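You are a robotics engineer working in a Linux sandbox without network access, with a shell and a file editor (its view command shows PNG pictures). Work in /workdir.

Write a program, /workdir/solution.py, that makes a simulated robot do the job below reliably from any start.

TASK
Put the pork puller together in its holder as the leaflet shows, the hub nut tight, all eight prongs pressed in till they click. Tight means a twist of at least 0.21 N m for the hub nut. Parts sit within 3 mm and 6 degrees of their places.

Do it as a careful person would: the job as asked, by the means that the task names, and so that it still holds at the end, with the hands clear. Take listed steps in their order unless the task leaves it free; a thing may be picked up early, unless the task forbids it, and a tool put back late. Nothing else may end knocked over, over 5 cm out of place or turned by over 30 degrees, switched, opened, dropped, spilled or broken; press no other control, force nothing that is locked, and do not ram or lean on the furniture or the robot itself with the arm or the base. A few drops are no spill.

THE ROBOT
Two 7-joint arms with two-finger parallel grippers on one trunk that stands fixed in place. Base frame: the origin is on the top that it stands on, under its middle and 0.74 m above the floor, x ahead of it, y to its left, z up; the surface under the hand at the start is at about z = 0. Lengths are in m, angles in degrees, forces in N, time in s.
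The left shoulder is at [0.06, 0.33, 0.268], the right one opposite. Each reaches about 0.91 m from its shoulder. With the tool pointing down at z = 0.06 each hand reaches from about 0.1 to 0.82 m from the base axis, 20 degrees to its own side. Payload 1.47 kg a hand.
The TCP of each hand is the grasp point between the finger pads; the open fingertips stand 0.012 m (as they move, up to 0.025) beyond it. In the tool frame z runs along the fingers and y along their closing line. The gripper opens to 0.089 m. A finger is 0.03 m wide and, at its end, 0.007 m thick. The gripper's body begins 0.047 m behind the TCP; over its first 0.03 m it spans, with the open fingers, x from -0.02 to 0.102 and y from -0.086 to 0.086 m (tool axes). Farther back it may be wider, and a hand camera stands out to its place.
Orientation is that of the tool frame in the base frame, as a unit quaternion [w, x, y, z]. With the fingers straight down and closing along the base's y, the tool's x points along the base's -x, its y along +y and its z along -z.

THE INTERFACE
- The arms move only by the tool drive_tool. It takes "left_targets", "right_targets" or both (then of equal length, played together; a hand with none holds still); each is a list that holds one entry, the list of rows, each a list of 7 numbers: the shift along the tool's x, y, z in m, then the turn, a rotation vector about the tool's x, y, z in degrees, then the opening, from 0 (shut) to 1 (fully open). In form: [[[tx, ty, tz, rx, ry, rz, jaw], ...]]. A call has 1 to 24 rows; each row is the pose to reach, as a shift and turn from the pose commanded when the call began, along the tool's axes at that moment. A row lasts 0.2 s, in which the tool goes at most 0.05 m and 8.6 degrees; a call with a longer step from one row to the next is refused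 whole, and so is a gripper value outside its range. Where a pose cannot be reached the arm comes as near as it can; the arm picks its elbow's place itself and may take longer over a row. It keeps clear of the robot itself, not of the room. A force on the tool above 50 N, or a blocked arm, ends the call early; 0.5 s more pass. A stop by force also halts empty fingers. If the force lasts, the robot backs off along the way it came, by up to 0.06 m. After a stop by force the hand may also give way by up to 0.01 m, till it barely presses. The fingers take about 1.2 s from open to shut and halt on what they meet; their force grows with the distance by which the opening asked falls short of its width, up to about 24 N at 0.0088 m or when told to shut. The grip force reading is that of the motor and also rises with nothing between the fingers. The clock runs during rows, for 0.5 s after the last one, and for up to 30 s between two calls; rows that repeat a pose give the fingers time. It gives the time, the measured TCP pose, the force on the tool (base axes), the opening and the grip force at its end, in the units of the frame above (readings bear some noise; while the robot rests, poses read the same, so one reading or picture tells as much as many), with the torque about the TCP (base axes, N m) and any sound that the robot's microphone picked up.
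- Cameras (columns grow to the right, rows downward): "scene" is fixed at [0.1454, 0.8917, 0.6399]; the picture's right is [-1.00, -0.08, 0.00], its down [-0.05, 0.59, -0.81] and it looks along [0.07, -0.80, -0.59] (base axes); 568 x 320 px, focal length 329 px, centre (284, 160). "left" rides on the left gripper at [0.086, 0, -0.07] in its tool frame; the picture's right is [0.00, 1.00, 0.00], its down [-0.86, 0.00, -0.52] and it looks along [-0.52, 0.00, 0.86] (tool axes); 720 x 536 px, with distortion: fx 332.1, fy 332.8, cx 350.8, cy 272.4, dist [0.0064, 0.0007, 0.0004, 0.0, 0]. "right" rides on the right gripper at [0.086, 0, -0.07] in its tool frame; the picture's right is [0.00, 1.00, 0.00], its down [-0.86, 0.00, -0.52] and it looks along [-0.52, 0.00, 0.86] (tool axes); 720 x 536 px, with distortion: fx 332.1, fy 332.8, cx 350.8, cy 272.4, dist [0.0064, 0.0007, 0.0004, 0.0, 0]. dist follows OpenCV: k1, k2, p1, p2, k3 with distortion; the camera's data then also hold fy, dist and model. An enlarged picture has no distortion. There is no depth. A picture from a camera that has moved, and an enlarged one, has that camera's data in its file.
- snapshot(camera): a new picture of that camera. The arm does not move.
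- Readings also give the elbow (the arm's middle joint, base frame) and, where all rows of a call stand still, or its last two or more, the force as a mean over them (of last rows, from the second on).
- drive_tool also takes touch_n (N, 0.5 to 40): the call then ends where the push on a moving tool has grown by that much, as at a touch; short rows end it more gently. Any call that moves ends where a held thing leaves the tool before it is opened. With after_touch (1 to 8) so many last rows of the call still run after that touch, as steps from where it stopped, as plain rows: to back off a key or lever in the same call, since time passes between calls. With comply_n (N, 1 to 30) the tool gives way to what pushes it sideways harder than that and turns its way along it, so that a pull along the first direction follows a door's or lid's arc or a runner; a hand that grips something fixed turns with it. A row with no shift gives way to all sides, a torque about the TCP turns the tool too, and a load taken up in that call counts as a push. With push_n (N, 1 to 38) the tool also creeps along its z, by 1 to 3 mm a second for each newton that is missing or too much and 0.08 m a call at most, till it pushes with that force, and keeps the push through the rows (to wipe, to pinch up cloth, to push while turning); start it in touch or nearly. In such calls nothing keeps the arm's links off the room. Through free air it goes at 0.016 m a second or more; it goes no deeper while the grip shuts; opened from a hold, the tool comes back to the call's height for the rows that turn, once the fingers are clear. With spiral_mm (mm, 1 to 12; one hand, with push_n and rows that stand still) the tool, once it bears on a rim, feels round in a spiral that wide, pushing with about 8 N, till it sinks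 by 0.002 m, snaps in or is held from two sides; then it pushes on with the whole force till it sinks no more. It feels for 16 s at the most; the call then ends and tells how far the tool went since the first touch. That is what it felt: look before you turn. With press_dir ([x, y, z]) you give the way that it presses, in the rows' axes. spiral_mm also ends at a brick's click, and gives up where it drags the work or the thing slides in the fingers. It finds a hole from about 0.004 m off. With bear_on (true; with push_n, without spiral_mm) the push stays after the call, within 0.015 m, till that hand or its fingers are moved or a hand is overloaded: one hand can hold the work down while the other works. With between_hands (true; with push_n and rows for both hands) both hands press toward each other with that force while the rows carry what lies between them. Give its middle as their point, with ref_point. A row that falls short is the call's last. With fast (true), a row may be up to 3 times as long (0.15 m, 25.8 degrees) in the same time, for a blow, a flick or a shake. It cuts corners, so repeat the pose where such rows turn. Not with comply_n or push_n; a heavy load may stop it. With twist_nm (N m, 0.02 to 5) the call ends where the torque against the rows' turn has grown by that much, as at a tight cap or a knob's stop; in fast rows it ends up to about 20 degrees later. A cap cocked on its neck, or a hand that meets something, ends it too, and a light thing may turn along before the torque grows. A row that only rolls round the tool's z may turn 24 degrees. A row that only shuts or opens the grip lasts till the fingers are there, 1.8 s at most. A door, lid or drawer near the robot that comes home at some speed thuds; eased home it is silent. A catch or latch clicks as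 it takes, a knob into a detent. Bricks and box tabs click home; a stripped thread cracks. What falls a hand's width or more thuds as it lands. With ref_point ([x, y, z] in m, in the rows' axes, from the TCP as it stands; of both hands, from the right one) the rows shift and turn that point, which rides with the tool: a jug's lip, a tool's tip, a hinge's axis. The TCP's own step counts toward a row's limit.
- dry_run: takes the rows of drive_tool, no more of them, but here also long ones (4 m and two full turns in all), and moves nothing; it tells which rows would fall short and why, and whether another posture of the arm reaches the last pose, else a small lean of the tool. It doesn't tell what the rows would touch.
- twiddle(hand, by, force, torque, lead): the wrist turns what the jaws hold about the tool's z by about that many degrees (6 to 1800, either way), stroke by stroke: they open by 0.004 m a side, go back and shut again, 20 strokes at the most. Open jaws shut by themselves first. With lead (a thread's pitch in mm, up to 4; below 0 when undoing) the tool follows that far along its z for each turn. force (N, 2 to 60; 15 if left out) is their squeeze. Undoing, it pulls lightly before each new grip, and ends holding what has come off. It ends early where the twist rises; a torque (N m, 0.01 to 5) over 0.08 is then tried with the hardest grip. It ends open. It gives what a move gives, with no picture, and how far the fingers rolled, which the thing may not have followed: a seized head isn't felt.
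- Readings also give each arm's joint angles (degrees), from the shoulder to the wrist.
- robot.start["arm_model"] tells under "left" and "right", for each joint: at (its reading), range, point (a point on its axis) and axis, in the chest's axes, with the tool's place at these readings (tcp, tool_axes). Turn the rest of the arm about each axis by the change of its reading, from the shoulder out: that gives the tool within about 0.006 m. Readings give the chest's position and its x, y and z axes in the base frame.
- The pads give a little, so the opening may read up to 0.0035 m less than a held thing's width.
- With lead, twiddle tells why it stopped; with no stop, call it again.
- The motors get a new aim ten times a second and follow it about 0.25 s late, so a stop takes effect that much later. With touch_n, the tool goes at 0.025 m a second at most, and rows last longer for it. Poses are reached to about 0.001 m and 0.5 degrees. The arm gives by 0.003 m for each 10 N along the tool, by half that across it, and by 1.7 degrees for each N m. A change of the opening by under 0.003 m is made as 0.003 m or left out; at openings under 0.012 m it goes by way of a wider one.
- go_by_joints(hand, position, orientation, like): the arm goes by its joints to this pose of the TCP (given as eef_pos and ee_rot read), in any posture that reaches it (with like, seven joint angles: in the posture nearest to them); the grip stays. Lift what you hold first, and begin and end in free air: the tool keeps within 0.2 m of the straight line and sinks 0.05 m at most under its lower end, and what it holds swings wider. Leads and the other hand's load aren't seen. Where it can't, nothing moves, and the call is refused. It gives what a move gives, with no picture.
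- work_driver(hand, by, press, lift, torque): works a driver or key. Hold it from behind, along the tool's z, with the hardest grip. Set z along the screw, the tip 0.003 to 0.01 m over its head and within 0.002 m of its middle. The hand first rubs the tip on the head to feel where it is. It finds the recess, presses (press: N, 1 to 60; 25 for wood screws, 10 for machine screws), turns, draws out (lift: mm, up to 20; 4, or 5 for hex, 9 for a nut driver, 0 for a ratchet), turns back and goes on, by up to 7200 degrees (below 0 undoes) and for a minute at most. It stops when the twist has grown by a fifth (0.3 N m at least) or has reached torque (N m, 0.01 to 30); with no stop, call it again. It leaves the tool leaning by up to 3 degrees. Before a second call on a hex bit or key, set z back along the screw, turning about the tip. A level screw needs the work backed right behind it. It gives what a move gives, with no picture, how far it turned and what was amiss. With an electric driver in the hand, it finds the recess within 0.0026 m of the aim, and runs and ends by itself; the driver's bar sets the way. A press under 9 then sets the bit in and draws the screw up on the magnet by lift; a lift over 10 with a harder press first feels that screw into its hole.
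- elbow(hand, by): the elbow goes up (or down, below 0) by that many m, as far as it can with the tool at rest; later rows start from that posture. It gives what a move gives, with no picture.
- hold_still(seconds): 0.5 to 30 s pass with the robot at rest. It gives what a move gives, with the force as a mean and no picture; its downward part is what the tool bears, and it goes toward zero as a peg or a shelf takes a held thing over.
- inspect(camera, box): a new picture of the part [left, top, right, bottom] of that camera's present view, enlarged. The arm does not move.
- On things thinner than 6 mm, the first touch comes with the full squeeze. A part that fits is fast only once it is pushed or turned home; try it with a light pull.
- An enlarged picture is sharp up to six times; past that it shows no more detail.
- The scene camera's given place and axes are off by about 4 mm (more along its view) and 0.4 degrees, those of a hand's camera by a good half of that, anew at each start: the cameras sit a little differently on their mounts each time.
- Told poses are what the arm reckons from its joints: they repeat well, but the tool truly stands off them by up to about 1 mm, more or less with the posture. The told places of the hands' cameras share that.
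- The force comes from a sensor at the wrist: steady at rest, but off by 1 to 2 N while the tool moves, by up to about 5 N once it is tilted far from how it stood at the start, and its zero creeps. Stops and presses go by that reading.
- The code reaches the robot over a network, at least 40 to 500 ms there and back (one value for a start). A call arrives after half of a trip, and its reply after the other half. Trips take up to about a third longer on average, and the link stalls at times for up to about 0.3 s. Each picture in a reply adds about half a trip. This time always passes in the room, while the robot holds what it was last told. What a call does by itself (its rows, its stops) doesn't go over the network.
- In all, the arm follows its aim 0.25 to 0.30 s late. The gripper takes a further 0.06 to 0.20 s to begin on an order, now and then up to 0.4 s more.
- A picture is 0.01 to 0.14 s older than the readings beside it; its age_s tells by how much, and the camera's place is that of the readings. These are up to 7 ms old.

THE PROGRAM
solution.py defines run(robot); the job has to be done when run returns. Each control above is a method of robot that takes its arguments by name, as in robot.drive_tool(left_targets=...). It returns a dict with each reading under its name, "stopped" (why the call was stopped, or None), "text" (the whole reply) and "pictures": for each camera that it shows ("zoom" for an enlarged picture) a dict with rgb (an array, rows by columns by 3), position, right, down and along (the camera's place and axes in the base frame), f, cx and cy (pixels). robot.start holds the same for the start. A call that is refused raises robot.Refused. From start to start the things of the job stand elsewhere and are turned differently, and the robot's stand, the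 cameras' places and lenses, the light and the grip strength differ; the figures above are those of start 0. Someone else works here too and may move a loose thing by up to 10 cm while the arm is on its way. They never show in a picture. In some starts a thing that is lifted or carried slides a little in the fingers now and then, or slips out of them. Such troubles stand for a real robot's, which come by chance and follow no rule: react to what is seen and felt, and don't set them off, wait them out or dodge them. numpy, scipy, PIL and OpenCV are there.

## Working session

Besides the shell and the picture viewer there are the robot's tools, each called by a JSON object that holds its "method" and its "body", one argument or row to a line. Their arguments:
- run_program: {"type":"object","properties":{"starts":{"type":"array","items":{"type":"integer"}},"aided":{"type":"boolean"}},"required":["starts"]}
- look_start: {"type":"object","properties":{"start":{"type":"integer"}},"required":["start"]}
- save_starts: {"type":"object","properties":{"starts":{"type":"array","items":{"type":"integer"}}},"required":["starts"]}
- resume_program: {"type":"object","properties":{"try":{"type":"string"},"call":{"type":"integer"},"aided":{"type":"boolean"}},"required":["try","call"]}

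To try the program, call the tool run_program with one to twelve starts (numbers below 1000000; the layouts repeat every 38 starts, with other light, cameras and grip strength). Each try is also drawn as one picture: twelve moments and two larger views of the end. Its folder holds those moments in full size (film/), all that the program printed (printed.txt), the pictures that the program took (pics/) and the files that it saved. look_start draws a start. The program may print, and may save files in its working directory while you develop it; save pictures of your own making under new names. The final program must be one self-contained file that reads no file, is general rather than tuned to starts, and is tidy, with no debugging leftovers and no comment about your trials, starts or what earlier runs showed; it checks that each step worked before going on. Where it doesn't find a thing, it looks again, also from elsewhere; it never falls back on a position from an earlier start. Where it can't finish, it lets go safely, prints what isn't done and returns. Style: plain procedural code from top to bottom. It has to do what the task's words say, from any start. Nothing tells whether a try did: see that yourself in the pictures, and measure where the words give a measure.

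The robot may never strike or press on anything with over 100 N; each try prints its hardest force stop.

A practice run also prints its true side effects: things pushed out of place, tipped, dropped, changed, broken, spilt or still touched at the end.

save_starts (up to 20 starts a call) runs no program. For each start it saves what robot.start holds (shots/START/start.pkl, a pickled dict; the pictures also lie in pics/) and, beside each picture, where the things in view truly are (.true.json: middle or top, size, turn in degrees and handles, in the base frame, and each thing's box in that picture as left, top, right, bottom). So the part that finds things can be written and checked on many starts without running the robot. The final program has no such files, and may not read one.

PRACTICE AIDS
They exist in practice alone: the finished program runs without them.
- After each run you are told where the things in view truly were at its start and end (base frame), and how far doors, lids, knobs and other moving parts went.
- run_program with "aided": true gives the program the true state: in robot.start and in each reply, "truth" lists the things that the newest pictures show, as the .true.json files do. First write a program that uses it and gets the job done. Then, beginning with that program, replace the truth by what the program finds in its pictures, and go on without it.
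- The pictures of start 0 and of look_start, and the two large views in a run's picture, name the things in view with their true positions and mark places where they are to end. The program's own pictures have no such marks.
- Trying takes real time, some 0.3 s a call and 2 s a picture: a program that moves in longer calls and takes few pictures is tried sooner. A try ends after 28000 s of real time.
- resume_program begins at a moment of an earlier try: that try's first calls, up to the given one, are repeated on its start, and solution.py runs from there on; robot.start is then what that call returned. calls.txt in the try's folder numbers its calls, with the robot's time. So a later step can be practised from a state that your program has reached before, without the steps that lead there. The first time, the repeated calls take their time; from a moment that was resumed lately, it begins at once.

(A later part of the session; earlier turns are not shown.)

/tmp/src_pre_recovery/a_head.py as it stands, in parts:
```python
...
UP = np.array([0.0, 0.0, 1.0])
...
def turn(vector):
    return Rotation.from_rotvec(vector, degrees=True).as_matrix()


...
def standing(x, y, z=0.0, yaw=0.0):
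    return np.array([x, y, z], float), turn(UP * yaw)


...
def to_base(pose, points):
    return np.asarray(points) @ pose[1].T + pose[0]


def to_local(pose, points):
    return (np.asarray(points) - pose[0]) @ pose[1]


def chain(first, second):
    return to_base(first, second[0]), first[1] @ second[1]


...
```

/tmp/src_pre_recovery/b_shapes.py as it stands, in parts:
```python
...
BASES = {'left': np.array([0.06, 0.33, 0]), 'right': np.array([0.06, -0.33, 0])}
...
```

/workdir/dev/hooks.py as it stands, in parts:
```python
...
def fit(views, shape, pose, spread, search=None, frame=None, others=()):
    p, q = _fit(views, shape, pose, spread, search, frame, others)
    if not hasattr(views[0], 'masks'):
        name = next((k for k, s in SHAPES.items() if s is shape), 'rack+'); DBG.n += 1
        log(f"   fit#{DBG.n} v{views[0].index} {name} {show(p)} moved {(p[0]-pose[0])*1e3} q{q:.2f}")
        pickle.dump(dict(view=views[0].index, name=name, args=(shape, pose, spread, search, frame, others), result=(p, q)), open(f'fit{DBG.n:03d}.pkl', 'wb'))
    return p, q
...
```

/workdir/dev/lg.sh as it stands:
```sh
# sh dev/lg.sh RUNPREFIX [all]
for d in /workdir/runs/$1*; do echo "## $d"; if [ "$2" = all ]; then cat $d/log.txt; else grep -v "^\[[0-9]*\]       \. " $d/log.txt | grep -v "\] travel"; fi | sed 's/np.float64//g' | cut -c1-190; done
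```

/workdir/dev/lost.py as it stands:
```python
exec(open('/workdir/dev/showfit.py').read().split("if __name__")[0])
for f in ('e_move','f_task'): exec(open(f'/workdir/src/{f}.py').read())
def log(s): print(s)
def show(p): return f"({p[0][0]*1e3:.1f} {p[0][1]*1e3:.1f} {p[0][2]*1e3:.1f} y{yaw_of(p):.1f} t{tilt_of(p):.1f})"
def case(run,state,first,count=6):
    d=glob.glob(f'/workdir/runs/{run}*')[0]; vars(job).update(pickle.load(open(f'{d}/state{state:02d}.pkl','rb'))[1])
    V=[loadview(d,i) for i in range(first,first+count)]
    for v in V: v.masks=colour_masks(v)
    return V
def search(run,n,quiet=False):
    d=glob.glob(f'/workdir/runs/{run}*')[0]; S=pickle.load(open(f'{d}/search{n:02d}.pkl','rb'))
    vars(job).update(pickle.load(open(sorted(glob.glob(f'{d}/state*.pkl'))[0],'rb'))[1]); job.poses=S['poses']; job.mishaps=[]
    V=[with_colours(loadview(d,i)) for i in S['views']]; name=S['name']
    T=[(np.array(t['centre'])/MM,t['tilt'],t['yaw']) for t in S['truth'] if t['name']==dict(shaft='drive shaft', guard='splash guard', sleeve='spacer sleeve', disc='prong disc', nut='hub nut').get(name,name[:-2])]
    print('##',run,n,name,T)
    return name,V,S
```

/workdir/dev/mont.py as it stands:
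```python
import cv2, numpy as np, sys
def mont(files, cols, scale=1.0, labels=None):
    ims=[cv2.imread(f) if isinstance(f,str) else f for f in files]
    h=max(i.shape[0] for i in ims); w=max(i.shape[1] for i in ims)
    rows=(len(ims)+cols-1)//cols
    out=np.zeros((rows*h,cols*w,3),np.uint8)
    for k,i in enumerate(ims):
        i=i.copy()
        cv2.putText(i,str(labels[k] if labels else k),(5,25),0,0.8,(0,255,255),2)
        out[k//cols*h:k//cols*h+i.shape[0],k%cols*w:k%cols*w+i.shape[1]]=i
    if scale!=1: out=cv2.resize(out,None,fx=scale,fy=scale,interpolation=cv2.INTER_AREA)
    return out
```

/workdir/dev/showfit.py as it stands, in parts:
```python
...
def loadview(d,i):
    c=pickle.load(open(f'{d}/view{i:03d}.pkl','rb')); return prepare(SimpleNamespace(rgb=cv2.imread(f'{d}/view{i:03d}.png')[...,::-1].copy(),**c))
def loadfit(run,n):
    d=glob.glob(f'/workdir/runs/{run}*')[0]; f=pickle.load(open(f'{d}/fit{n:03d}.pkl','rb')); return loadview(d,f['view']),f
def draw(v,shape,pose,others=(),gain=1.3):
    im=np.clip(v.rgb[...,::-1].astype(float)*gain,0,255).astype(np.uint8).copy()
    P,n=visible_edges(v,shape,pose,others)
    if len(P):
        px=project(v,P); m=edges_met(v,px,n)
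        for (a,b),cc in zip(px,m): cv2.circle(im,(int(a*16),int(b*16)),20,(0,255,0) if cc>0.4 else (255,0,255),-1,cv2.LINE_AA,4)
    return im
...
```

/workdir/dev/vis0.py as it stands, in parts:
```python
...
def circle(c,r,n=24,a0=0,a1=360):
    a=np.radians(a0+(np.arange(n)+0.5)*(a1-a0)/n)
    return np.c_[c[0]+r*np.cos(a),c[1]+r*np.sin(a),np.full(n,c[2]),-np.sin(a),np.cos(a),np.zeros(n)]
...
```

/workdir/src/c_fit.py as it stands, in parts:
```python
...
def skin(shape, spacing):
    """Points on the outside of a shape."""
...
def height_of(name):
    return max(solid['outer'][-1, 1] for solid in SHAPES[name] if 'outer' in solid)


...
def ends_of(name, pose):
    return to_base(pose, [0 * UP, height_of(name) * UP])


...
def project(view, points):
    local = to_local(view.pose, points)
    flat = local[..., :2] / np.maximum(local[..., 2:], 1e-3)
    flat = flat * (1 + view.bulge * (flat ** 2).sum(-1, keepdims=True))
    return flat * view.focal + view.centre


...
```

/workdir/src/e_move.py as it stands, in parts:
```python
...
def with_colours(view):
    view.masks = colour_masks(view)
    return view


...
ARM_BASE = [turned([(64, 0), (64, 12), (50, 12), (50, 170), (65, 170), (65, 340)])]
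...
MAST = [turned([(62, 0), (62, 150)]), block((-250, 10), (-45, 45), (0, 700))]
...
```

```bash
cd /workdir; python3 -c "
import sys; sys.path.insert(0,'dev')
from mont import *
f=lambda r,i: f'runs/032_start{r}/view{i:03d}.png'
cv2.imwrite('dev/m0.png', mont([f(108,75),f(108,76),f(36,28),f(36,29),f(29,105),f(29,106)],3,0.72))"; sh dev/lg.sh 032_start29 all | awk '/^\[1015\]/{f=1} /^\[1306\]/{f=0} f' | grep -v "stray\|lead" | cut -c1-170 | awk '!/fit#/ || n++%15==0' | head -120
```

```text
[1015]       . l n6 (288.7 151.9 370.3 y-37.6 t149.0) err [0.18 0.42 0.3 ] [-0.33  0.22  0.12] F[-0.1  0.5  0.5] o88.9 J[ 18 -64  10 149  17  64 -15] 
[1015] search03 long prong 3 round [217.44  37.47  -0.  ] views [85, 86, 87] truth [(array([329., 152., 176.]), 2), (array([273., 209., 176.]), 2), (array([213.,  -2.,   
[1015]    truth found long prong 3: mine-true [ 2.24 -0.87 -0.34] yaw 173.0/-7.0 tilt 90.0/90
[1015] plan long prong 3 cost 59.3 left style 7 179 74 after 2
[1036] travel left to [ 0.21 -0.01  0.07] top 0.347 slack 4.1
[1039]       . l n13 (215.2 -10.2 69.5 y-96.8 t161.6) err [ 0.44  0.58 -1.36] [ 0.38 -0.22  0.32] F[0.  0.2 0.2] o31.8 J[ 27  13  42 131 -19  57 -12] 
[1040]    fit#203 v88 long prong 3 (218.0 32.0 5.8 y-174.0 t90.1) moved [-2.01 -3.86  0.14] q0.41
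[1042]       . l n1 (213.6 -13.6 70.1 y-96.7 t161.7) err [ 0.68  1.12 -0.79] [ 0.19 -0.13  0.19] F[0.3 0.2 0.1] o31.8 J[ 28  13  42 131 -19  57 -12] 
[1044]       . l n1 (212.5 -15.0 71.2 y-97.2 t161.9) err [-0.42 -0.28  0.31] [-0.05  0.19 -0.17] F[0.6 0.1 0.3] o31.8 J[ 28  13  42 131 -19  57 -12] 
[1045]       . l n1 (213.6 -13.9 71.1 y-97.1 t161.8) err [0.68 0.82 0.21] [ 0.1   0.02 -0.2 ] F[0.5 0.1 0.2] o31.8 J[ 28  13  42 131 -19  57 -12] 
[1046]       . l n1 (212.4 -14.6 71.2 y-97.1 t161.8) err [-0.52  0.12  0.31] [ 0.1   0.02 -0.2 ] F[0.4 0.2 0.2] o31.8 J[ 28  13  42 131 -19  57 -12] 
[1049]       . l n2 (212.1 -14.6 29.7 y-96.7 t162.1) err [-0.52  0.08 -1.19] [-0.23 -0.02  0.21] F[ 0.4  0.2 -0.2] o31.8 J[ 30  19  39 132 -25  52  -7] 
[1051]       . l n1 (211.9 -13.7 30.8 y-97.3 t162.1) err [ 0.62 -0.26 -0.29] [ 0.22 -0.15 -0.04] F[ 0.2  0.5 -0.2] o31.8 J[ 30  19  39 132 -25  52  -7] 
[1052]       . l n1 (211.9 -13.8 30.8 y-97.3 t162.1) err [ 0.62 -0.36 -0.29] [ 0.22 -0.15 -0.04] F[0.1 0.5 0. ] o31.8 J[ 30  19  39 132 -25  52  -7] 
[1053]       . l n1 (211.8 -13.8 31.3 y-97.2 t162.3) err [ 0.52 -0.36  0.21] [-0.01  0.25  0.1 ] F[ 0.   0.1 -0.2] o31.8 J[ 29  19  39 132 -25  51  -8] 
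[1055]       . l n1 (211.1 -12.7 31.4 y-97.2 t162.3) err [-0.18  0.74  0.31] [-0.01  0.25  0.1 ] F[-0.2  0.6 -0.1] o31.8 J[ 29  19  39 132 -25  51  -8] 
[1056]    truth gripped long prong 3: mine-true [-1.94 -3.59 -0.15] yaw 143.7/-7.0 tilt 89.7/90
[1058]       . l n1 (211.0 -12.2 61.7 y-97.2 t162.8) err [-0.19  0.87  0.46] [-0.5  -0.16 -0.  ] F[ 0.6  0.2 -0.6] o12.3 J[ 27  13  42 133 -20  54 -12] 
[1058]    fit#218 v90 long prong 3 (217.0 33.8 35.6 y97.0 t87.7) moved [0.42 0.08 4.89] q0.43
[1058]    slide [ 0.22 -0.39  0.19] [-0.   -0.03 -0.  ] q0.52
[1058] travel left to [0.21 0.12 0.23] top 0.241 slack 2.0
[1067]       . l n24 (217.6 88.7 241.4 y22.1 t122.2) err [-0.28 -1.01 -0.07] [ 0.11 -0.29 -0.06] F[ 0.8 -0.2 -0.4] o12.3 J[ 33  11  43 112 -22 115 120] 
[1070]       . l n8 (212.6 125.2 224.7 y87.9 t107.6) err [-0.48 -0.26  0.14] [-0.14  0.31  0.1 ] F[ 0.6  0.2 -0.2] o12.3 J[ 39  19  36 114 -23 122 172] 
[1071]    fit#233 v91 long prong 3 (212.8 130.4 181.8 y-90.4 t23.4) moved [ 0.41  0.19 -0.72] q0.32
[1071]    slide [ 1.64  0.58 -0.97] [0.06 0.41 0.  ] q0.54
[1071]    truth above long prong 3: mine-true [-0.6  -0.11  4.24] yaw -90.4/-178.0 tilt 0.5/180
[1074]       . l n1 (215.2 129.6 199.9 y88.6 t107.8) err [-0.08  0.42  0.63] [ 0.24 -0.19  0.09] F[0.4 0.3 0.4] o12.3 J[ 60  17  13 117 -21 116 168] 
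[1076]       . l n1 (215.5 129.4 199.7 y88.4 t107.8) err [0.22 0.22 0.43] [ 0.29 -0.15  0.02] F[0.3 0.3 0.4] o12.3 J[ 60  17  13 117 -21 116 168] 
[1077]       . l n1 (215.5 129.4 198.5 y87.2 t108.1) err [ 0.22  0.22 -0.77] [0.02 0.26 0.02] F[0.9 0.4 0.2] o12.3 J[ 59  17  13 117 -21 115 167] 
[1079]       . l n1 (215.0 129.0 190.8 y87.2 t108.1) err [-0.22 -0.12  7.53] [0.02 0.26 0.02] F[0.3 0.3 0.8] o12.3 J[ 59  18  13 117 -21 114 168] STOP
[1079]    depth 4.5 of 10.0
[1096]    push 6 (213.8 127.9 187.7 y89.8 t108.1) F[-1.5, 0.6, 6.3] []
[1096]    depth 7.6 of 10.0
[1098]    push 15 (212.7 129.4 187.1 y91.6 t108.0) F[-1.9, -0.5, 15.0] []
[1103]    push 15 (212.3 129.1 186.1 y91.5 t108.1) F[-1.2, -0.2, 12.3] []
[1105]    push 1 (214.4 128.5 187.2 y91.5 t108.5) F[0.7, 0.2, 1.1] []
[1105]    depth 8.3 of 10.0
[1122]    push 6 (212.3 128.5 184.5 y93.5 t108.0) F[0.0, 1.0, 8.6] []
[1124]       . l n2 (216.5 130.2 223.6 y86.0 t108.3) err [ 1.12  0.93 -1.67] [-0.22  0.33 -1.04] F[0.7 0.1 0.1] o11.9 J[ 60  14  13 116 -22 118 165] 
[1124]    fit#248 v92 long prong 3 (217.1 152.6 173.2 y-91.5 t1.5) moved [-0.14 -0.9   3.4 ] q0.39
[1124]    fit#263 v92 long prong 3 (217.4 176.3 181.1 y-91.7 t27.3) moved [-0.9  -1.37 -0.97] q0.06
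[1124]    slide [ 0.63 -0.12 -0.08] [ 0.13 -0.28  0.  ] q0.42
[1124]    truth above long prong 3: mine-true [-0.48  1.07  0.69] yaw -91.5/166.0 tilt 0.8/175
[1127]       . l n1 (214.2 129.0 199.0 y87.1 t108.1) err [ 0.22 -0.06 -0.21] [-0.15  0.04 -0.59] F[0.5 0.3 0.3] o11.9 J[ 60  17  12 117 -21 115 167] 
[1128]       . l n1 (214.3 129.4 198.7 y87.9 t108.2) err [ 0.32  0.34 -0.51] [-0.21 -0.05 -0.06] F[0.8 0.  0.3] o11.9 J[ 60  17  12 117 -21 115 168] 
[1130]       . l n1 (213.9 129.7 185.7 y87.9 t108.1) err [-0.03  0.74  2.49] [-0.08 -0.05 -0.05] F[0.2 0.5 1.6] o11.9 J[ 60  19  12 118 -21 114 168] STOP
[1130]    depth 9.5 of 10.0
[1130]    depth 9.5 of 10.0
[1132]    push 15 (211.6 129.8 184.0 y87.5 t107.6) F[-2.3, 0.1, 14.4] []
[1137]    push 15 (211.5 130.3 183.1 y87.5 t107.6) F[-1.8, -0.2, 14.5] []
[1139]    push 1 (213.8 129.0 184.7 y88.0 t107.9) F[0.1, 1.2, 2.2] []
[1139]    depth 10.5 of 10.0
[1156]    push 6 (214.0 128.2 183.2 y90.8 t107.9) F[-1.1, 1.0, 5.3] []
[1158]       . l n2 (214.7 129.8 224.4 y86.7 t108.0) err [ 0.64  0.56 -0.81] [ 0.01  0.03 -1.  ] F[ 0.6 -0.1  0.4] o11.9 J[ 60  14  13 116 -21 119 165] 
[1158]    fit#278 v93 long prong 3 (215.2 151.1 177.0 y-91.4 t2.5) moved [-0.17  3.62  0.05] q0.41
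[1158]    slide [ 0.28 -0.01  0.01] [-0.28  0.01 -0.  ] q0.47
[1158]    truth above long prong 3: mine-true [-1.37  0.45 -2.35] yaw -91.4/167.0 tilt 0.6/175
[1161]       . l n1 (214.0 126.2 198.9 y89.4 t107.9) err [ 0.11 -1.06 -0.35] [ 0.11  0.06 -0.69] F[ 0.7 -0.4  0.4] o11.9 J[ 60  18  12 116 -20 116 168] 
[1162]       . l n1 (213.6 127.5 198.1 y89.9 t107.9) err [-0.29  0.24 -1.15] [ 0.06  0.08 -0.17] F[ 0.8 -0.2  0.5] o11.9 J[ 60  18  12 116 -20 116 168] 
[1164]       . l n1 (213.6 127.3 183.7 y89.5 t107.8) err [-0.29  0.15  0.45] [ 0.18  0.2  -0.19] F[0.3 0.3 1.4] o11.9 J[ 60  20  12 117 -20 114 169] STOP
[1164]    depth 11.5 of 10.0
[1164]    depth 11.5 of 10.0
[1166]    push 15 (212.1 128.2 182.5 y90.0 t107.7) F[-2.6, 0.1, 13.2] []
[1171]    push 15 (211.6 128.8 181.6 y89.8 t107.7) F[-3.9, 0.0, 14.5] []
[1173]    push 1 (213.7 127.5 183.1 y90.1 t108.1) F[0.0, 1.5, 2.7] []
[1173]    depth 12.2 of 10.0
[1191]    push 6 (214.8 126.1 182.2 y86.4 t107.7) F[-3.7, 1.0, 9.2] []
[1192]       . l n2 (214.4 128.2 223.4 y91.0 t108.0) err [ 0.5   0.75 -1.85] [-0.   -0.14  0.27] F[0.6 0.4 1. ] o12.3 J[ 60  15  12 115 -20 119 167] 
[1192] SETBACK the long prong 3 does not go in
[1194]       . l n2 (214.9 128.6 283.9 y91.6 t108.1) err [0.5 0.4 0.5] [-0.11 -0.04  0.47] F[0.5 0.4 0.2] o12.3 J[ 60  10  12 111 -21 127 163] 
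[1194] === long prong 3 state16 call 525
[1194]    fit#293 v94 long prong 3 (214.7 120.1 251.9 y-88.3 t46.1) moved [-0.54  3.92 -0.02] q0.26
[1194]    fit#308 v94 long prong 3 (214.0 183.5 249.6 y-87.8 t44.1) moved [-0.45  1.09  1.78] q0.20
[1194]    slide [-0.09 -0.45 -0.64] [-0.3   5.27  0.03] q0.48
[1194] travel left to [0.21 0.13 0.23] top 0.270 slack 2.0
[1198]       . l n4 (209.0 128.1 227.6 y76.7 t113.2) err [ 0.53 -0.19 -0.38] [ 0.   -0.12  0.24] F[0.7 0.6 0.8] o12.3 J[ 63   6  16 124 -26 112 161] 
[1198]    fit#323 v95 long prong 3 (217.4 158.8 176.9 y-103.8 t11.4) moved [ 0.23 -0.7  -1.22] q0.34
[1198]    slide [-0.3   0.58  0.11] [-0.02  0.04  0.  ] q0.50
[1198]    truth above long prong 3: mine-true [-0.87  1.09 -3.77] yaw -103.9/156.0 tilt 0.4/175
[1202]       . l n1 (207.6 129.7 202.2 y76.2 t113.4) err [-0.53 -0.59  0.27] [-0.04 -0.34  0.09] F[0.6 0.1 0.1] o12.3 J[ 63   8  16 126 -26 108 163] 
[1203]       . l n1 (208.1 129.9 202.2 y76.2 t113.4) err [-0.03 -0.39  0.27] [-0.04 -0.34  0.09] F[0.5 0.  0.5] o12.3 J[ 63   8  16 126 -26 108 163] 
[1204]       . l n1 (208.1 130.0 202.1 y74.5 t113.4) err [-0.03 -0.29  0.17] [0.14 0.43 0.22] F[0.4 0.4 0.4] o12.3 J[ 63   8  16 126 -26 108 162] 
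[1205]       . l n1 (209.0 130.7 201.7 y74.7 t113.8) err [ 0.87  0.41 -0.23] [-0.32  0.2  -0.37] F[0.6 0.4 0.3] o12.3 J[ 63   7  16 126 -26 108 162] 
[1207]       . l n1 (208.0 130.7 185.7 y75.3 t113.1) err [-0.11  0.55 -0.24] [ 0.37 -0.03  0.14] F[0.5 0.3 0.2] o12.3 J[ 63  10  16 127 -26 106 164] 
[1207]    depth 12.1 of 10.0
[1207]    depth 12.1 of 10.0
[1209]    push 15 (205.8 132.0 183.0 y75.2 t112.6) F[-2.5, 0.1, 13.5] []
[1213]    push 15 (205.3 131.5 181.9 y75.2 t112.6) F[-1.6, 0.6, 14.6] []
[1215]    push 1 (207.7 130.4 183.4 y75.2 t113.1) F[0.4, 0.8, 1.2] []
[1215]    depth 14.4 of 10.0
[1233]    push 6 (207.4 129.0 182.2 y75.6 t112.9) F[1.2, 1.3, 5.0] []
[1234]       . l n2 (207.5 131.2 226.6 y75.1 t113.5) err [-0.66  0.68 -1.33] [-0.08  0.15  0.11] F[0.7 0.1 0.2] o11.9 J[ 62   5  17 125 -26 111 160] 
[1234]    fit#338 v96 long prong 3 (210.4 137.9 181.9 y-105.0 t21.0) moved [2.06 4.31 1.3 ] q0.38
[1234]    slide [0.51 0.57 0.22] [ 0.17 -0.73 -0.01] q0.43
[1234]    truth above long prong 3: mine-true [-0.64  0.27 -5.67] yaw -104.9/153.0 tilt 1.4/173
[1238]       . l n1 (208.5 126.0 200.3 y76.9 t112.8) err [ 0.69 -0.97 -0.88] [-0.2   0.26  0.19] F[0.2 0.2 0.4] o11.9 J[ 62  10  17 124 -25 110 163] 
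[1239]       . l n1 (208.2 127.4 201.8 y77.4 t112.7) err [0.39 0.43 0.62] [-0.12  0.    0.13] F[0.7 0.5 0.4] o11.9 J[ 62  10  17 124 -25 110 164] 
[1240]       . l n1 (208.2 127.2 201.6 y77.9 t112.6) err [0.39 0.23 0.42] [-0.07 -0.16  0.22] F[ 0.8 -0.1  0.2] o11.9 J[ 62  10  17 124 -25 110 164] 
[1241]       . l n1 (206.9 126.6 200.2 y77.2 t112.6) err [-0.91 -0.37 -0.98] [-0.09 -0.18 -0.48] F[ 0.6 -0.1  0.3] o11.9 J[ 62  10  17 124 -25 110 164] 
[1243]       . l n1 (208.6 127.6 185.2 y76.6 t112.7) err [0.78 0.74 0.02] [-0.07  0.36  0.17] F[0.3 2.2 0.8] o11.9 J[ 62  12  16 125 -25 108 165] 
[1243]    depth 12.0 of 10.0
[1243]    depth 12.0 of 10.0
[1245]    push 15 (206.5 127.7 181.5 y77.3 t112.2) F[-0.7, 0.9, 13.5] []
[1250]    push 15 (205.8 127.6 180.6 y77.1 t112.3) F[-0.4, 0.1, 12.4] []
[1252]    push 1 (208.1 126.9 181.7 y76.8 t112.7) F[-0.1, 1.1, 2.2] []
[1252]    depth 15.5 of 10.0
[1269]    push 6 (207.2 127.0 180.2 y78.1 t112.5) F[-0.8, 0.5, 5.8] []
[1271]       . l n2 (208.0 128.4 225.5 y77.0 t112.7) err [ 0.21  1.25 -1.67] [-0.16  0.17  0.03] F[0.6 0.1 0.1] o12.3 J[ 61   7  17 123 -25 113 161] 
[1271]    fit#353 v97 long prong 3 (214.0 151.7 165.9 y-102.9 t1.8) moved [-0.04  2.24 -3.6 ] q0.39
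[1271]    fit#368 v97 long prong 3 (220.8 174.0 183.0 y-102.5 t30.9) moved [1.01 0.92 1.22] q0.13
[1271]    slide [-0.1  -0.27  1.74] [-0.09  5.09  0.03] q0.44
[1271]    truth above long prong 3: mine-true [-0.95  0.85 -5.7 ] yaw -102.8/155.0 tilt 4.5/179
[1274]       . l n1 (208.6 129.7 201.6 y75.7 t117.8) err [ 0.81 -0.06  0.04] [-0.15 -0.29 -0.39] F[0.5 0.2 0.7] o12.3 J[ 61   4  17 128 -25 105 161] 
[1275]       . l n1 (208.6 130.1 201.4 y75.7 t117.7) err [ 0.81  0.34 -0.16] [-0.01 -0.31 -0.38] F[0.6 0.  0.8] o12.3 J[ 61   4  17 128 -25 105 161] 
[1276]       . l n1 (207.9 129.4 201.8 y75.7 t118.1) err [ 0.11 -0.36  0.24] [-0.32  0.12  0.22] F[ 0.4 -0.2  0.2] o12.3 J[ 61   4  17 128 -25 105 161] 
[1277]       . l n1 (207.7 129.5 201.4 y75.0 t117.7) err [-0.09 -0.26 -0.16] [0.15 0.35 0.22] F[0.3 0.  0.2] o12.3 J[ 61   5  17 127 -25 105 161] 
[1279]       . l n1 (207.8 130.0 185.2 y75.6 t117.4) err [ 0.    0.38 -0.36] [ 0.32 -0.04  0.19] F[1.1 0.8 0.2] o12.3 J[ 61   7  17 128 -25 103 163] 
[1279]    depth 12.2 of 10.0
[1279]    depth 12.2 of 10.0
[1281]    push 15 (205.4 130.8 181.3 y75.7 t117.1) F[-1.7, 0.1, 13.5] []
```

View /workdir/dev/m0.png

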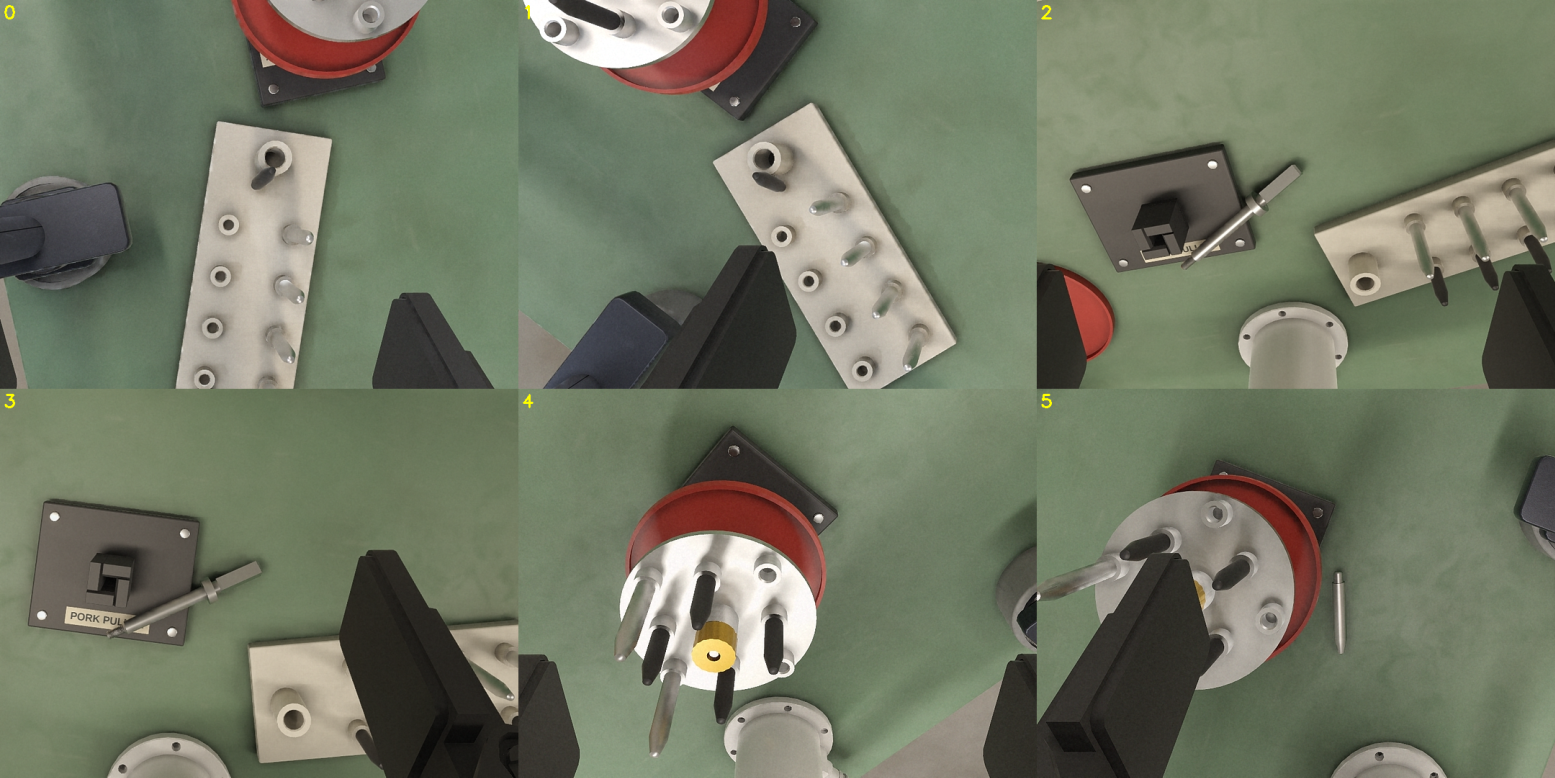

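```bash
cd /workdir; python3 -c "import mujoco" 2>&1; grep -n "fit#20[34]\|fit#21[0-9] " runs/032_start29/log.txt | head -8; cat > /tmp/t6.py <<'E'
exec(open('/workdir/dev/lost.py').read())
def flipped(name,pose): return chain(pose,(UP*height_of(name),turn([180,0,0])))
ims=[]
for n in (203,204,205,220):
    v,f=loadfit('032_start29',n); shape,pose,spread,search,frame,others=f['args']; p=f['result'][0]
    out=[]
    for s in (p,flipped('long prong 3',p)):
        r=[1.5,1.5,6,1,1,0]
        pp,q=fit([v],shape,s,r,r,(ends_of('long prong 3',s).mean(0),s[1]),others); out.append(q)
        if n in (203,204): ims.append(draw(v,shape,pp,others))
    print(n,f['view'],f['name'],out)
cv2.imwrite('dev/m0.png',mont(ims,2,0.9))
E
python3 /tmp/t6.py; sh dev/lg.sh 032_start29 | grep -A21 "search0[34]" | cut -c1-150
```

```text
719:[1040]    fit#203 v88 long prong 3 (218.0 32.0 5.8 y-174.0 t90.1) moved [-2.01 -3.86  0.14] q0.41
725:[1049]    fit#204 v89 long prong 3 (216.9 33.0 5.6 y143.7 t89.7) moved [-1.09  1.01 -0.17] q0.44
737:[1058]    fit#210 v90 long prong 3 (215.3 22.1 71.1 y-98.1 t131.9) moved [0.11 0.79 1.38] q0.25
738:[1058]    fit#211 v90 long prong 3 (216.1 27.9 68.8 y-98.2 t125.7) moved [0.53 3.28 3.21] q0.28
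739:[1058]    fit#212 v90 long prong 3 (216.6 31.7 61.0 y-98.4 t116.7) moved [ 0.71  4.28 -0.17] q0.26
740:[1058]    fit#213 v90 long prong 3 (216.6 31.8 60.4 y-98.5 t115.7) moved [0.4  1.99 4.  ] q0.31
741:[1058]    fit#214 v90 long prong 3 (217.5 34.6 50.0 y-99.3 t104.9) moved [ 1.15  3.   -1.46] q0.36
742:[1058]    fit#215 v90 long prong 3 (217.5 34.3 49.3 y-99.5 t103.8) moved [1.02 1.29 2.9 ] q0.32
203 88 long prong 3 [0.43067410588264465, 0.4066182076931]
204 89 long prong 3 [0.48215556144714355, 0.6480643153190613]
205 90 long prong 3 [0.5176928639411926, 0.6595683097839355]
220 90 long prong 3 [0.3298284411430359, 0.3588428199291229]
[1015] search03 long prong 3 round [217.44  37.47  -0.  ] views [85, 86, 87] truth [(array([329., 152., 176.]), 2), (array([273., 209., 176.]), 2), (a
[1015]    lead 0.87 (206.4 -38.6 6.0 y-98.2 t90.0) axis [0.14 0.99 0.  ]
[1015]    lead 0.85 (213.9 35.0 6.0 y87.3 t90.0) axis [-0.05 -1.    0.  ]
[1015]    lead 0.83 (208.5 -41.5 4.3 y-101.3 t78.8) axis [0.19 0.96 0.2 ]
[1015]    lead 0.81 (223.5 33.5 18.4 y-101.3 t101.3) axis [-0.19 -0.96 -0.2 ]
[1015]    lead 0.80 (216.0 -38.3 18.4 y90.0 t101.3) axis [ 0.    0.98 -0.2 ]
[1015]    lead 0.79 (216.0 42.3 4.3 y90.0 t78.8) axis [-0.   -0.98  0.2 ]
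[1015]    lead 0.77 (212.2 -31.8 32.2 y84.0 t112.5) axis [ 0.1   0.92 -0.38]
[1015]    lead 0.77 (219.8 27.8 32.2 y-96.0 t112.5) axis [-0.1  -0.92 -0.38]
[1015]    stray (216.7 35.0 -7.8 y79.1 t63.9) mid [216.14  -0.02   9.35] axis [-0.01 -0.9   0.44] q [0.35 0.23 0.45] 
[1015]    stray (215.0 153.0 138.7 y-0.5 t4.5) mid [217.97 152.34 177.54] axis [ 0.08 -0.02  1.  ] q [0.2  0.   0.17] 
[1015]    stray (217.1 153.4 147.8 y-0.5 t1.8) mid [217.75 152.31 186.79] axis [ 0.02 -0.03  1.  ] q [0.1  0.   0.08] 
[1015]    stray (210.3 -41.0 5.6 y-7.0 t90.0) mid [215.08  -2.31   5.64] axis [0.12 0.99 0.  ] q [0.31 0.32 0.54] flat
[1015]    stray (219.8 35.4 5.6 y173.3 t90.0) mid [215.22  -3.35   5.64] axis [-0.12 -0.99 -0.  ] q [0.47 0.28 0.48] flat
[1015]    stray (207.8 -44.3 -3.8 y-101.2 t76.4) mid [214.56  -6.98   5.33] axis [0.17 0.96 0.24] q [0.44 0.22 0.51] 
[1015]    stray (220.0 35.8 5.7 y173.0 t90.0) mid [215.24  -2.87   5.66] axis [-0.12 -0.99 -0.  ] q [0.53 0.37 0.49] flat
[1015]    stray (211.9 -40.5 10.4 y90.4 t99.4) mid [214.83  -2.13   4.04] axis [ 0.08  0.98 -0.16] q [0.5  0.28 0.51] 
[1015]    stray (218.3 35.7 0.8 y90.2 t79.6) mid [215.66  -2.6    7.84] axis [-0.07 -0.98  0.18] q [0.35 0.17 0.41] 
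[1015]    stray (216.5 -33.8 28.7 y84.4 t116.1) mid [216.91   1.24  11.46] axis [ 0.01  0.9  -0.44] q [0.37 0.2  0.38] 
[1015]    stray (222.6 31.9 21.0 y-94.8 t103.3) mid [216.27  -5.56  12.05] axis [-0.16 -0.96 -0.23] q [0.39 0.25 0.44] 
[1015]    truth found long prong 3: mine-true [ 2.24 -0.87 -0.34] yaw 173.0/-7.0 tilt 90.0/90
[1015] plan long prong 3 cost 59.3 left style 7 179 74 after 2
--
[1506] search04 long prong 3 round [214.91 151.1    0.  ] views [105, 106, 107] truth [(array([327., 153., 177.]), 0), (array([268., 206., 177.]), 0),
[1506]    lead 0.62 (88.7 272.2 2.8 y-172.2 t45.0) axis [0.7  0.1  0.71]
[1506]    lead 0.59 (113.6 295.0 2.8 y78.3 t45.0) axis [-0.14 -0.69  0.71]
[1506]    lead 0.55 (80.7 271.8 2.8 y172.2 t45.0) axis [ 0.7  -0.1   0.71]
[1506]    lead 0.55 (148.4 276.0 45.2 y180.0 t123.8) axis [-0.83  0.   -0.56]
[1506]    lead 0.55 (110.1 239.6 45.2 y86.7 t123.8) axis [ 0.05  0.83 -0.56]
[1506]    lead 0.52 (80.8 268.5 3.9 y-168.0 t67.5) axis [0.9  0.19 0.38]
[1506]    lead 0.52 (83.8 275.8 3.4 y173.3 t56.3) axis [ 0.83 -0.1   0.56]
[1506]    lead 0.51 (121.6 307.9 3.4 y80.0 t56.3) axis [-0.14 -0.82  0.56]
[1506]    stray (204.7 155.4 146.0 y0.8 t7.7) mid [209.81 154.44 184.69] axis [ 0.13 -0.02  0.99] q [0.04 0.23 0.02] 
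[1506]    stray (204.7 155.4 146.0 y0.8 t7.7) mid [209.81 154.44 184.69] axis [ 0.13 -0.02  0.99] q [0.04 0.23 0.02] 
[1506]    stray (208.2 160.2 160.3 y1.1 t10.3) mid [212.59 154.8  198.64] axis [ 0.11 -0.14  0.98] q [0.04 0.26 0.03] 
[1506]    stray (85.7 283.5 6.3 y-171.6 t51.7) mid [116.27 283.57  30.46] axis [0.78 0.   0.62] q [0.31 0.13 0.14] 
[1506]    stray (103.2 305.5 2.2 y77.4 t53.2) mid [102.08 274.28  25.56] axis [-0.03 -0.8   0.6 ] q [0.31 0.03 0.12] 
[1506]    stray (85.7 283.2 7.0 y172.7 t50.2) mid [113.9  273.21  32.03] axis [ 0.72 -0.26  0.64] q [0.33 0.07 0.07] 
[1506]    stray (137.0 276.6 46.4 y179.5 t128.0) mid [106.69 281.48  22.37] axis [-0.78  0.12 -0.62] q [0.31 0.06 0.06] 
[1506]    stray (114.8 251.5 47.9 y86.5 t130.4) mid [118.04 281.01  22.64] axis [ 0.08  0.76 -0.65] q [0.19 0.13 0.17] 
[1506]    stray (67.7 274.1 7.5 y-168.0 t67.9) mid [103.55 278.4   22.19] axis [0.92 0.11 0.38] q [0.31 0.1  0.12] 
[1506]    stray (86.1 283.0 7.7 y173.0 t52.5) mid [116.06 275.12  31.45] axis [ 0.77 -0.2   0.61] q [0.35 0.08 0.09] 
[1506]    stray (114.8 317.0 6.9 y79.7 t58.9) mid [114.33 283.64  27.05] axis [-0.01 -0.86  0.52] q [0.29 0.08 0.08] 
[1527] search05 long prong 3 round [140. 110.   0.] views [108, 109, 110] truth [(array([327., 153., 177.]), 0), (array([268., 206., 177.]), 0), (arra
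[1527]    lead 0.53 (123.6 248.5 45.2 y166.7 t123.8) axis [-0.81  0.19 -0.56]
```

View /workdir/dev/m0.png

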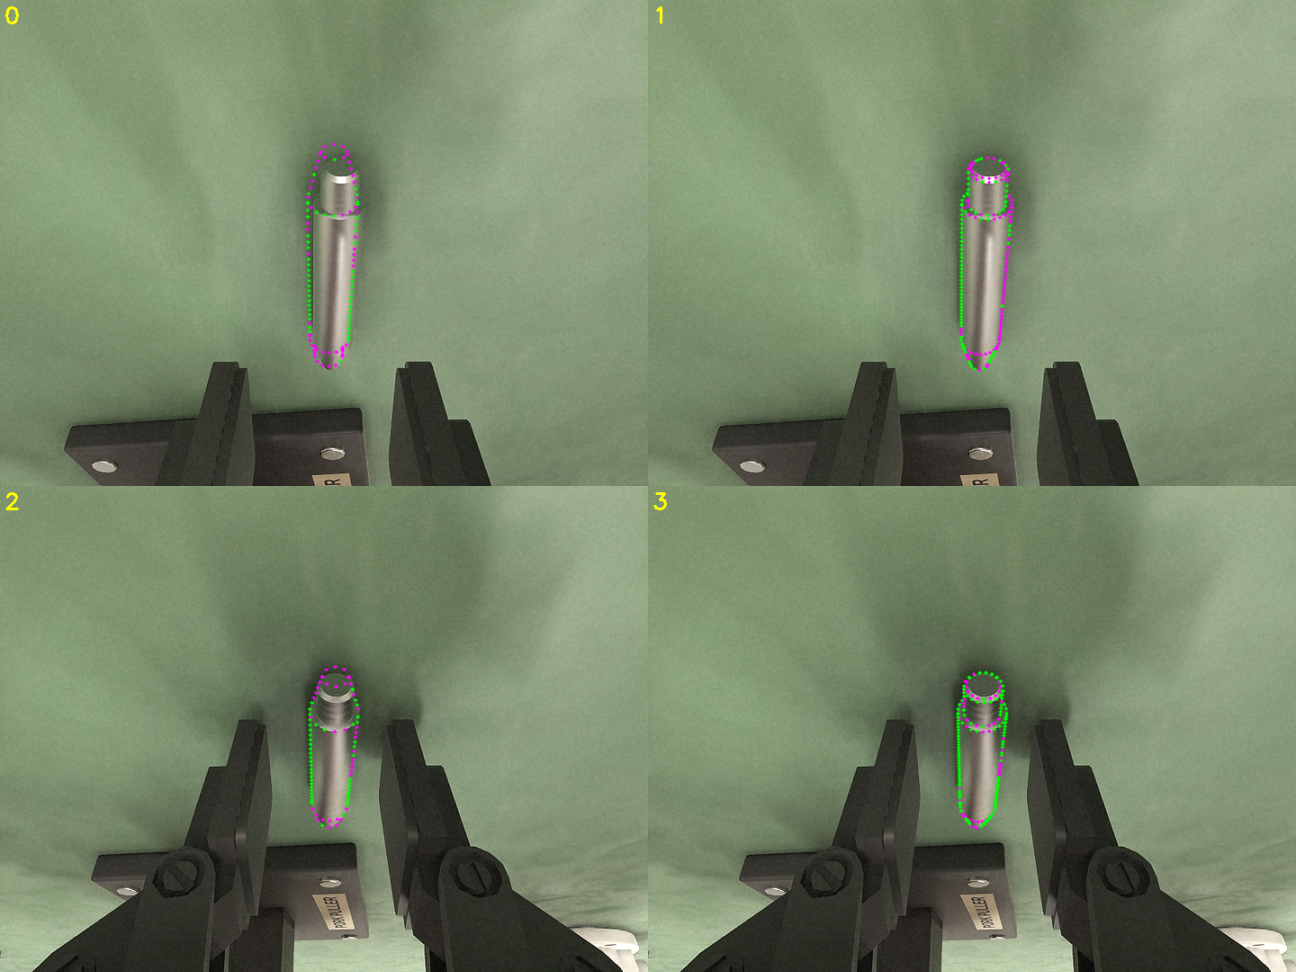

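```bash
cd /workdir; cp -r src /tmp/src_032; cat > /tmp/t7.py <<'E'
exec(open('/workdir/dev/lost.py').read())
ims=[]
for run,i in (('032_start4',2),('032_start4',3),('032_start4',6),('032_start29',108)):
    d=glob.glob(f'runs/{run}*')[0]; v=with_colours(loadview(d,i))
    im=np.clip(v.rgb[...,::-1]*1.6,0,255).astype(np.uint8).copy()
    c,_=cv2.findContours(v.masks['seen'].astype(np.uint8),cv2.RETR_LIST,cv2.CHAIN_APPROX_NONE); cv2.drawContours(im,c,-1,(0,255,255),1)
    for shape,pose in [(ARM_BASE,standing(*b)) for b in BASES.values()]+[(MAST,standing(0,0))]:
        P=to_base(pose,skin(shape,0.012)); P=P[(P[:,2]<0.3)&(to_local(v.pose,P)[:,2]>0.08)]
        for a,b in project(v,P): cv2.circle(im,(int(a),int(b)),1,(255,0,255),-1)
    ims.append(im)
cv2.imwrite('dev/m0.png',mont(ims,2,0.9))
E
python3 /tmp/t7.py
```

```text
(no output)
```

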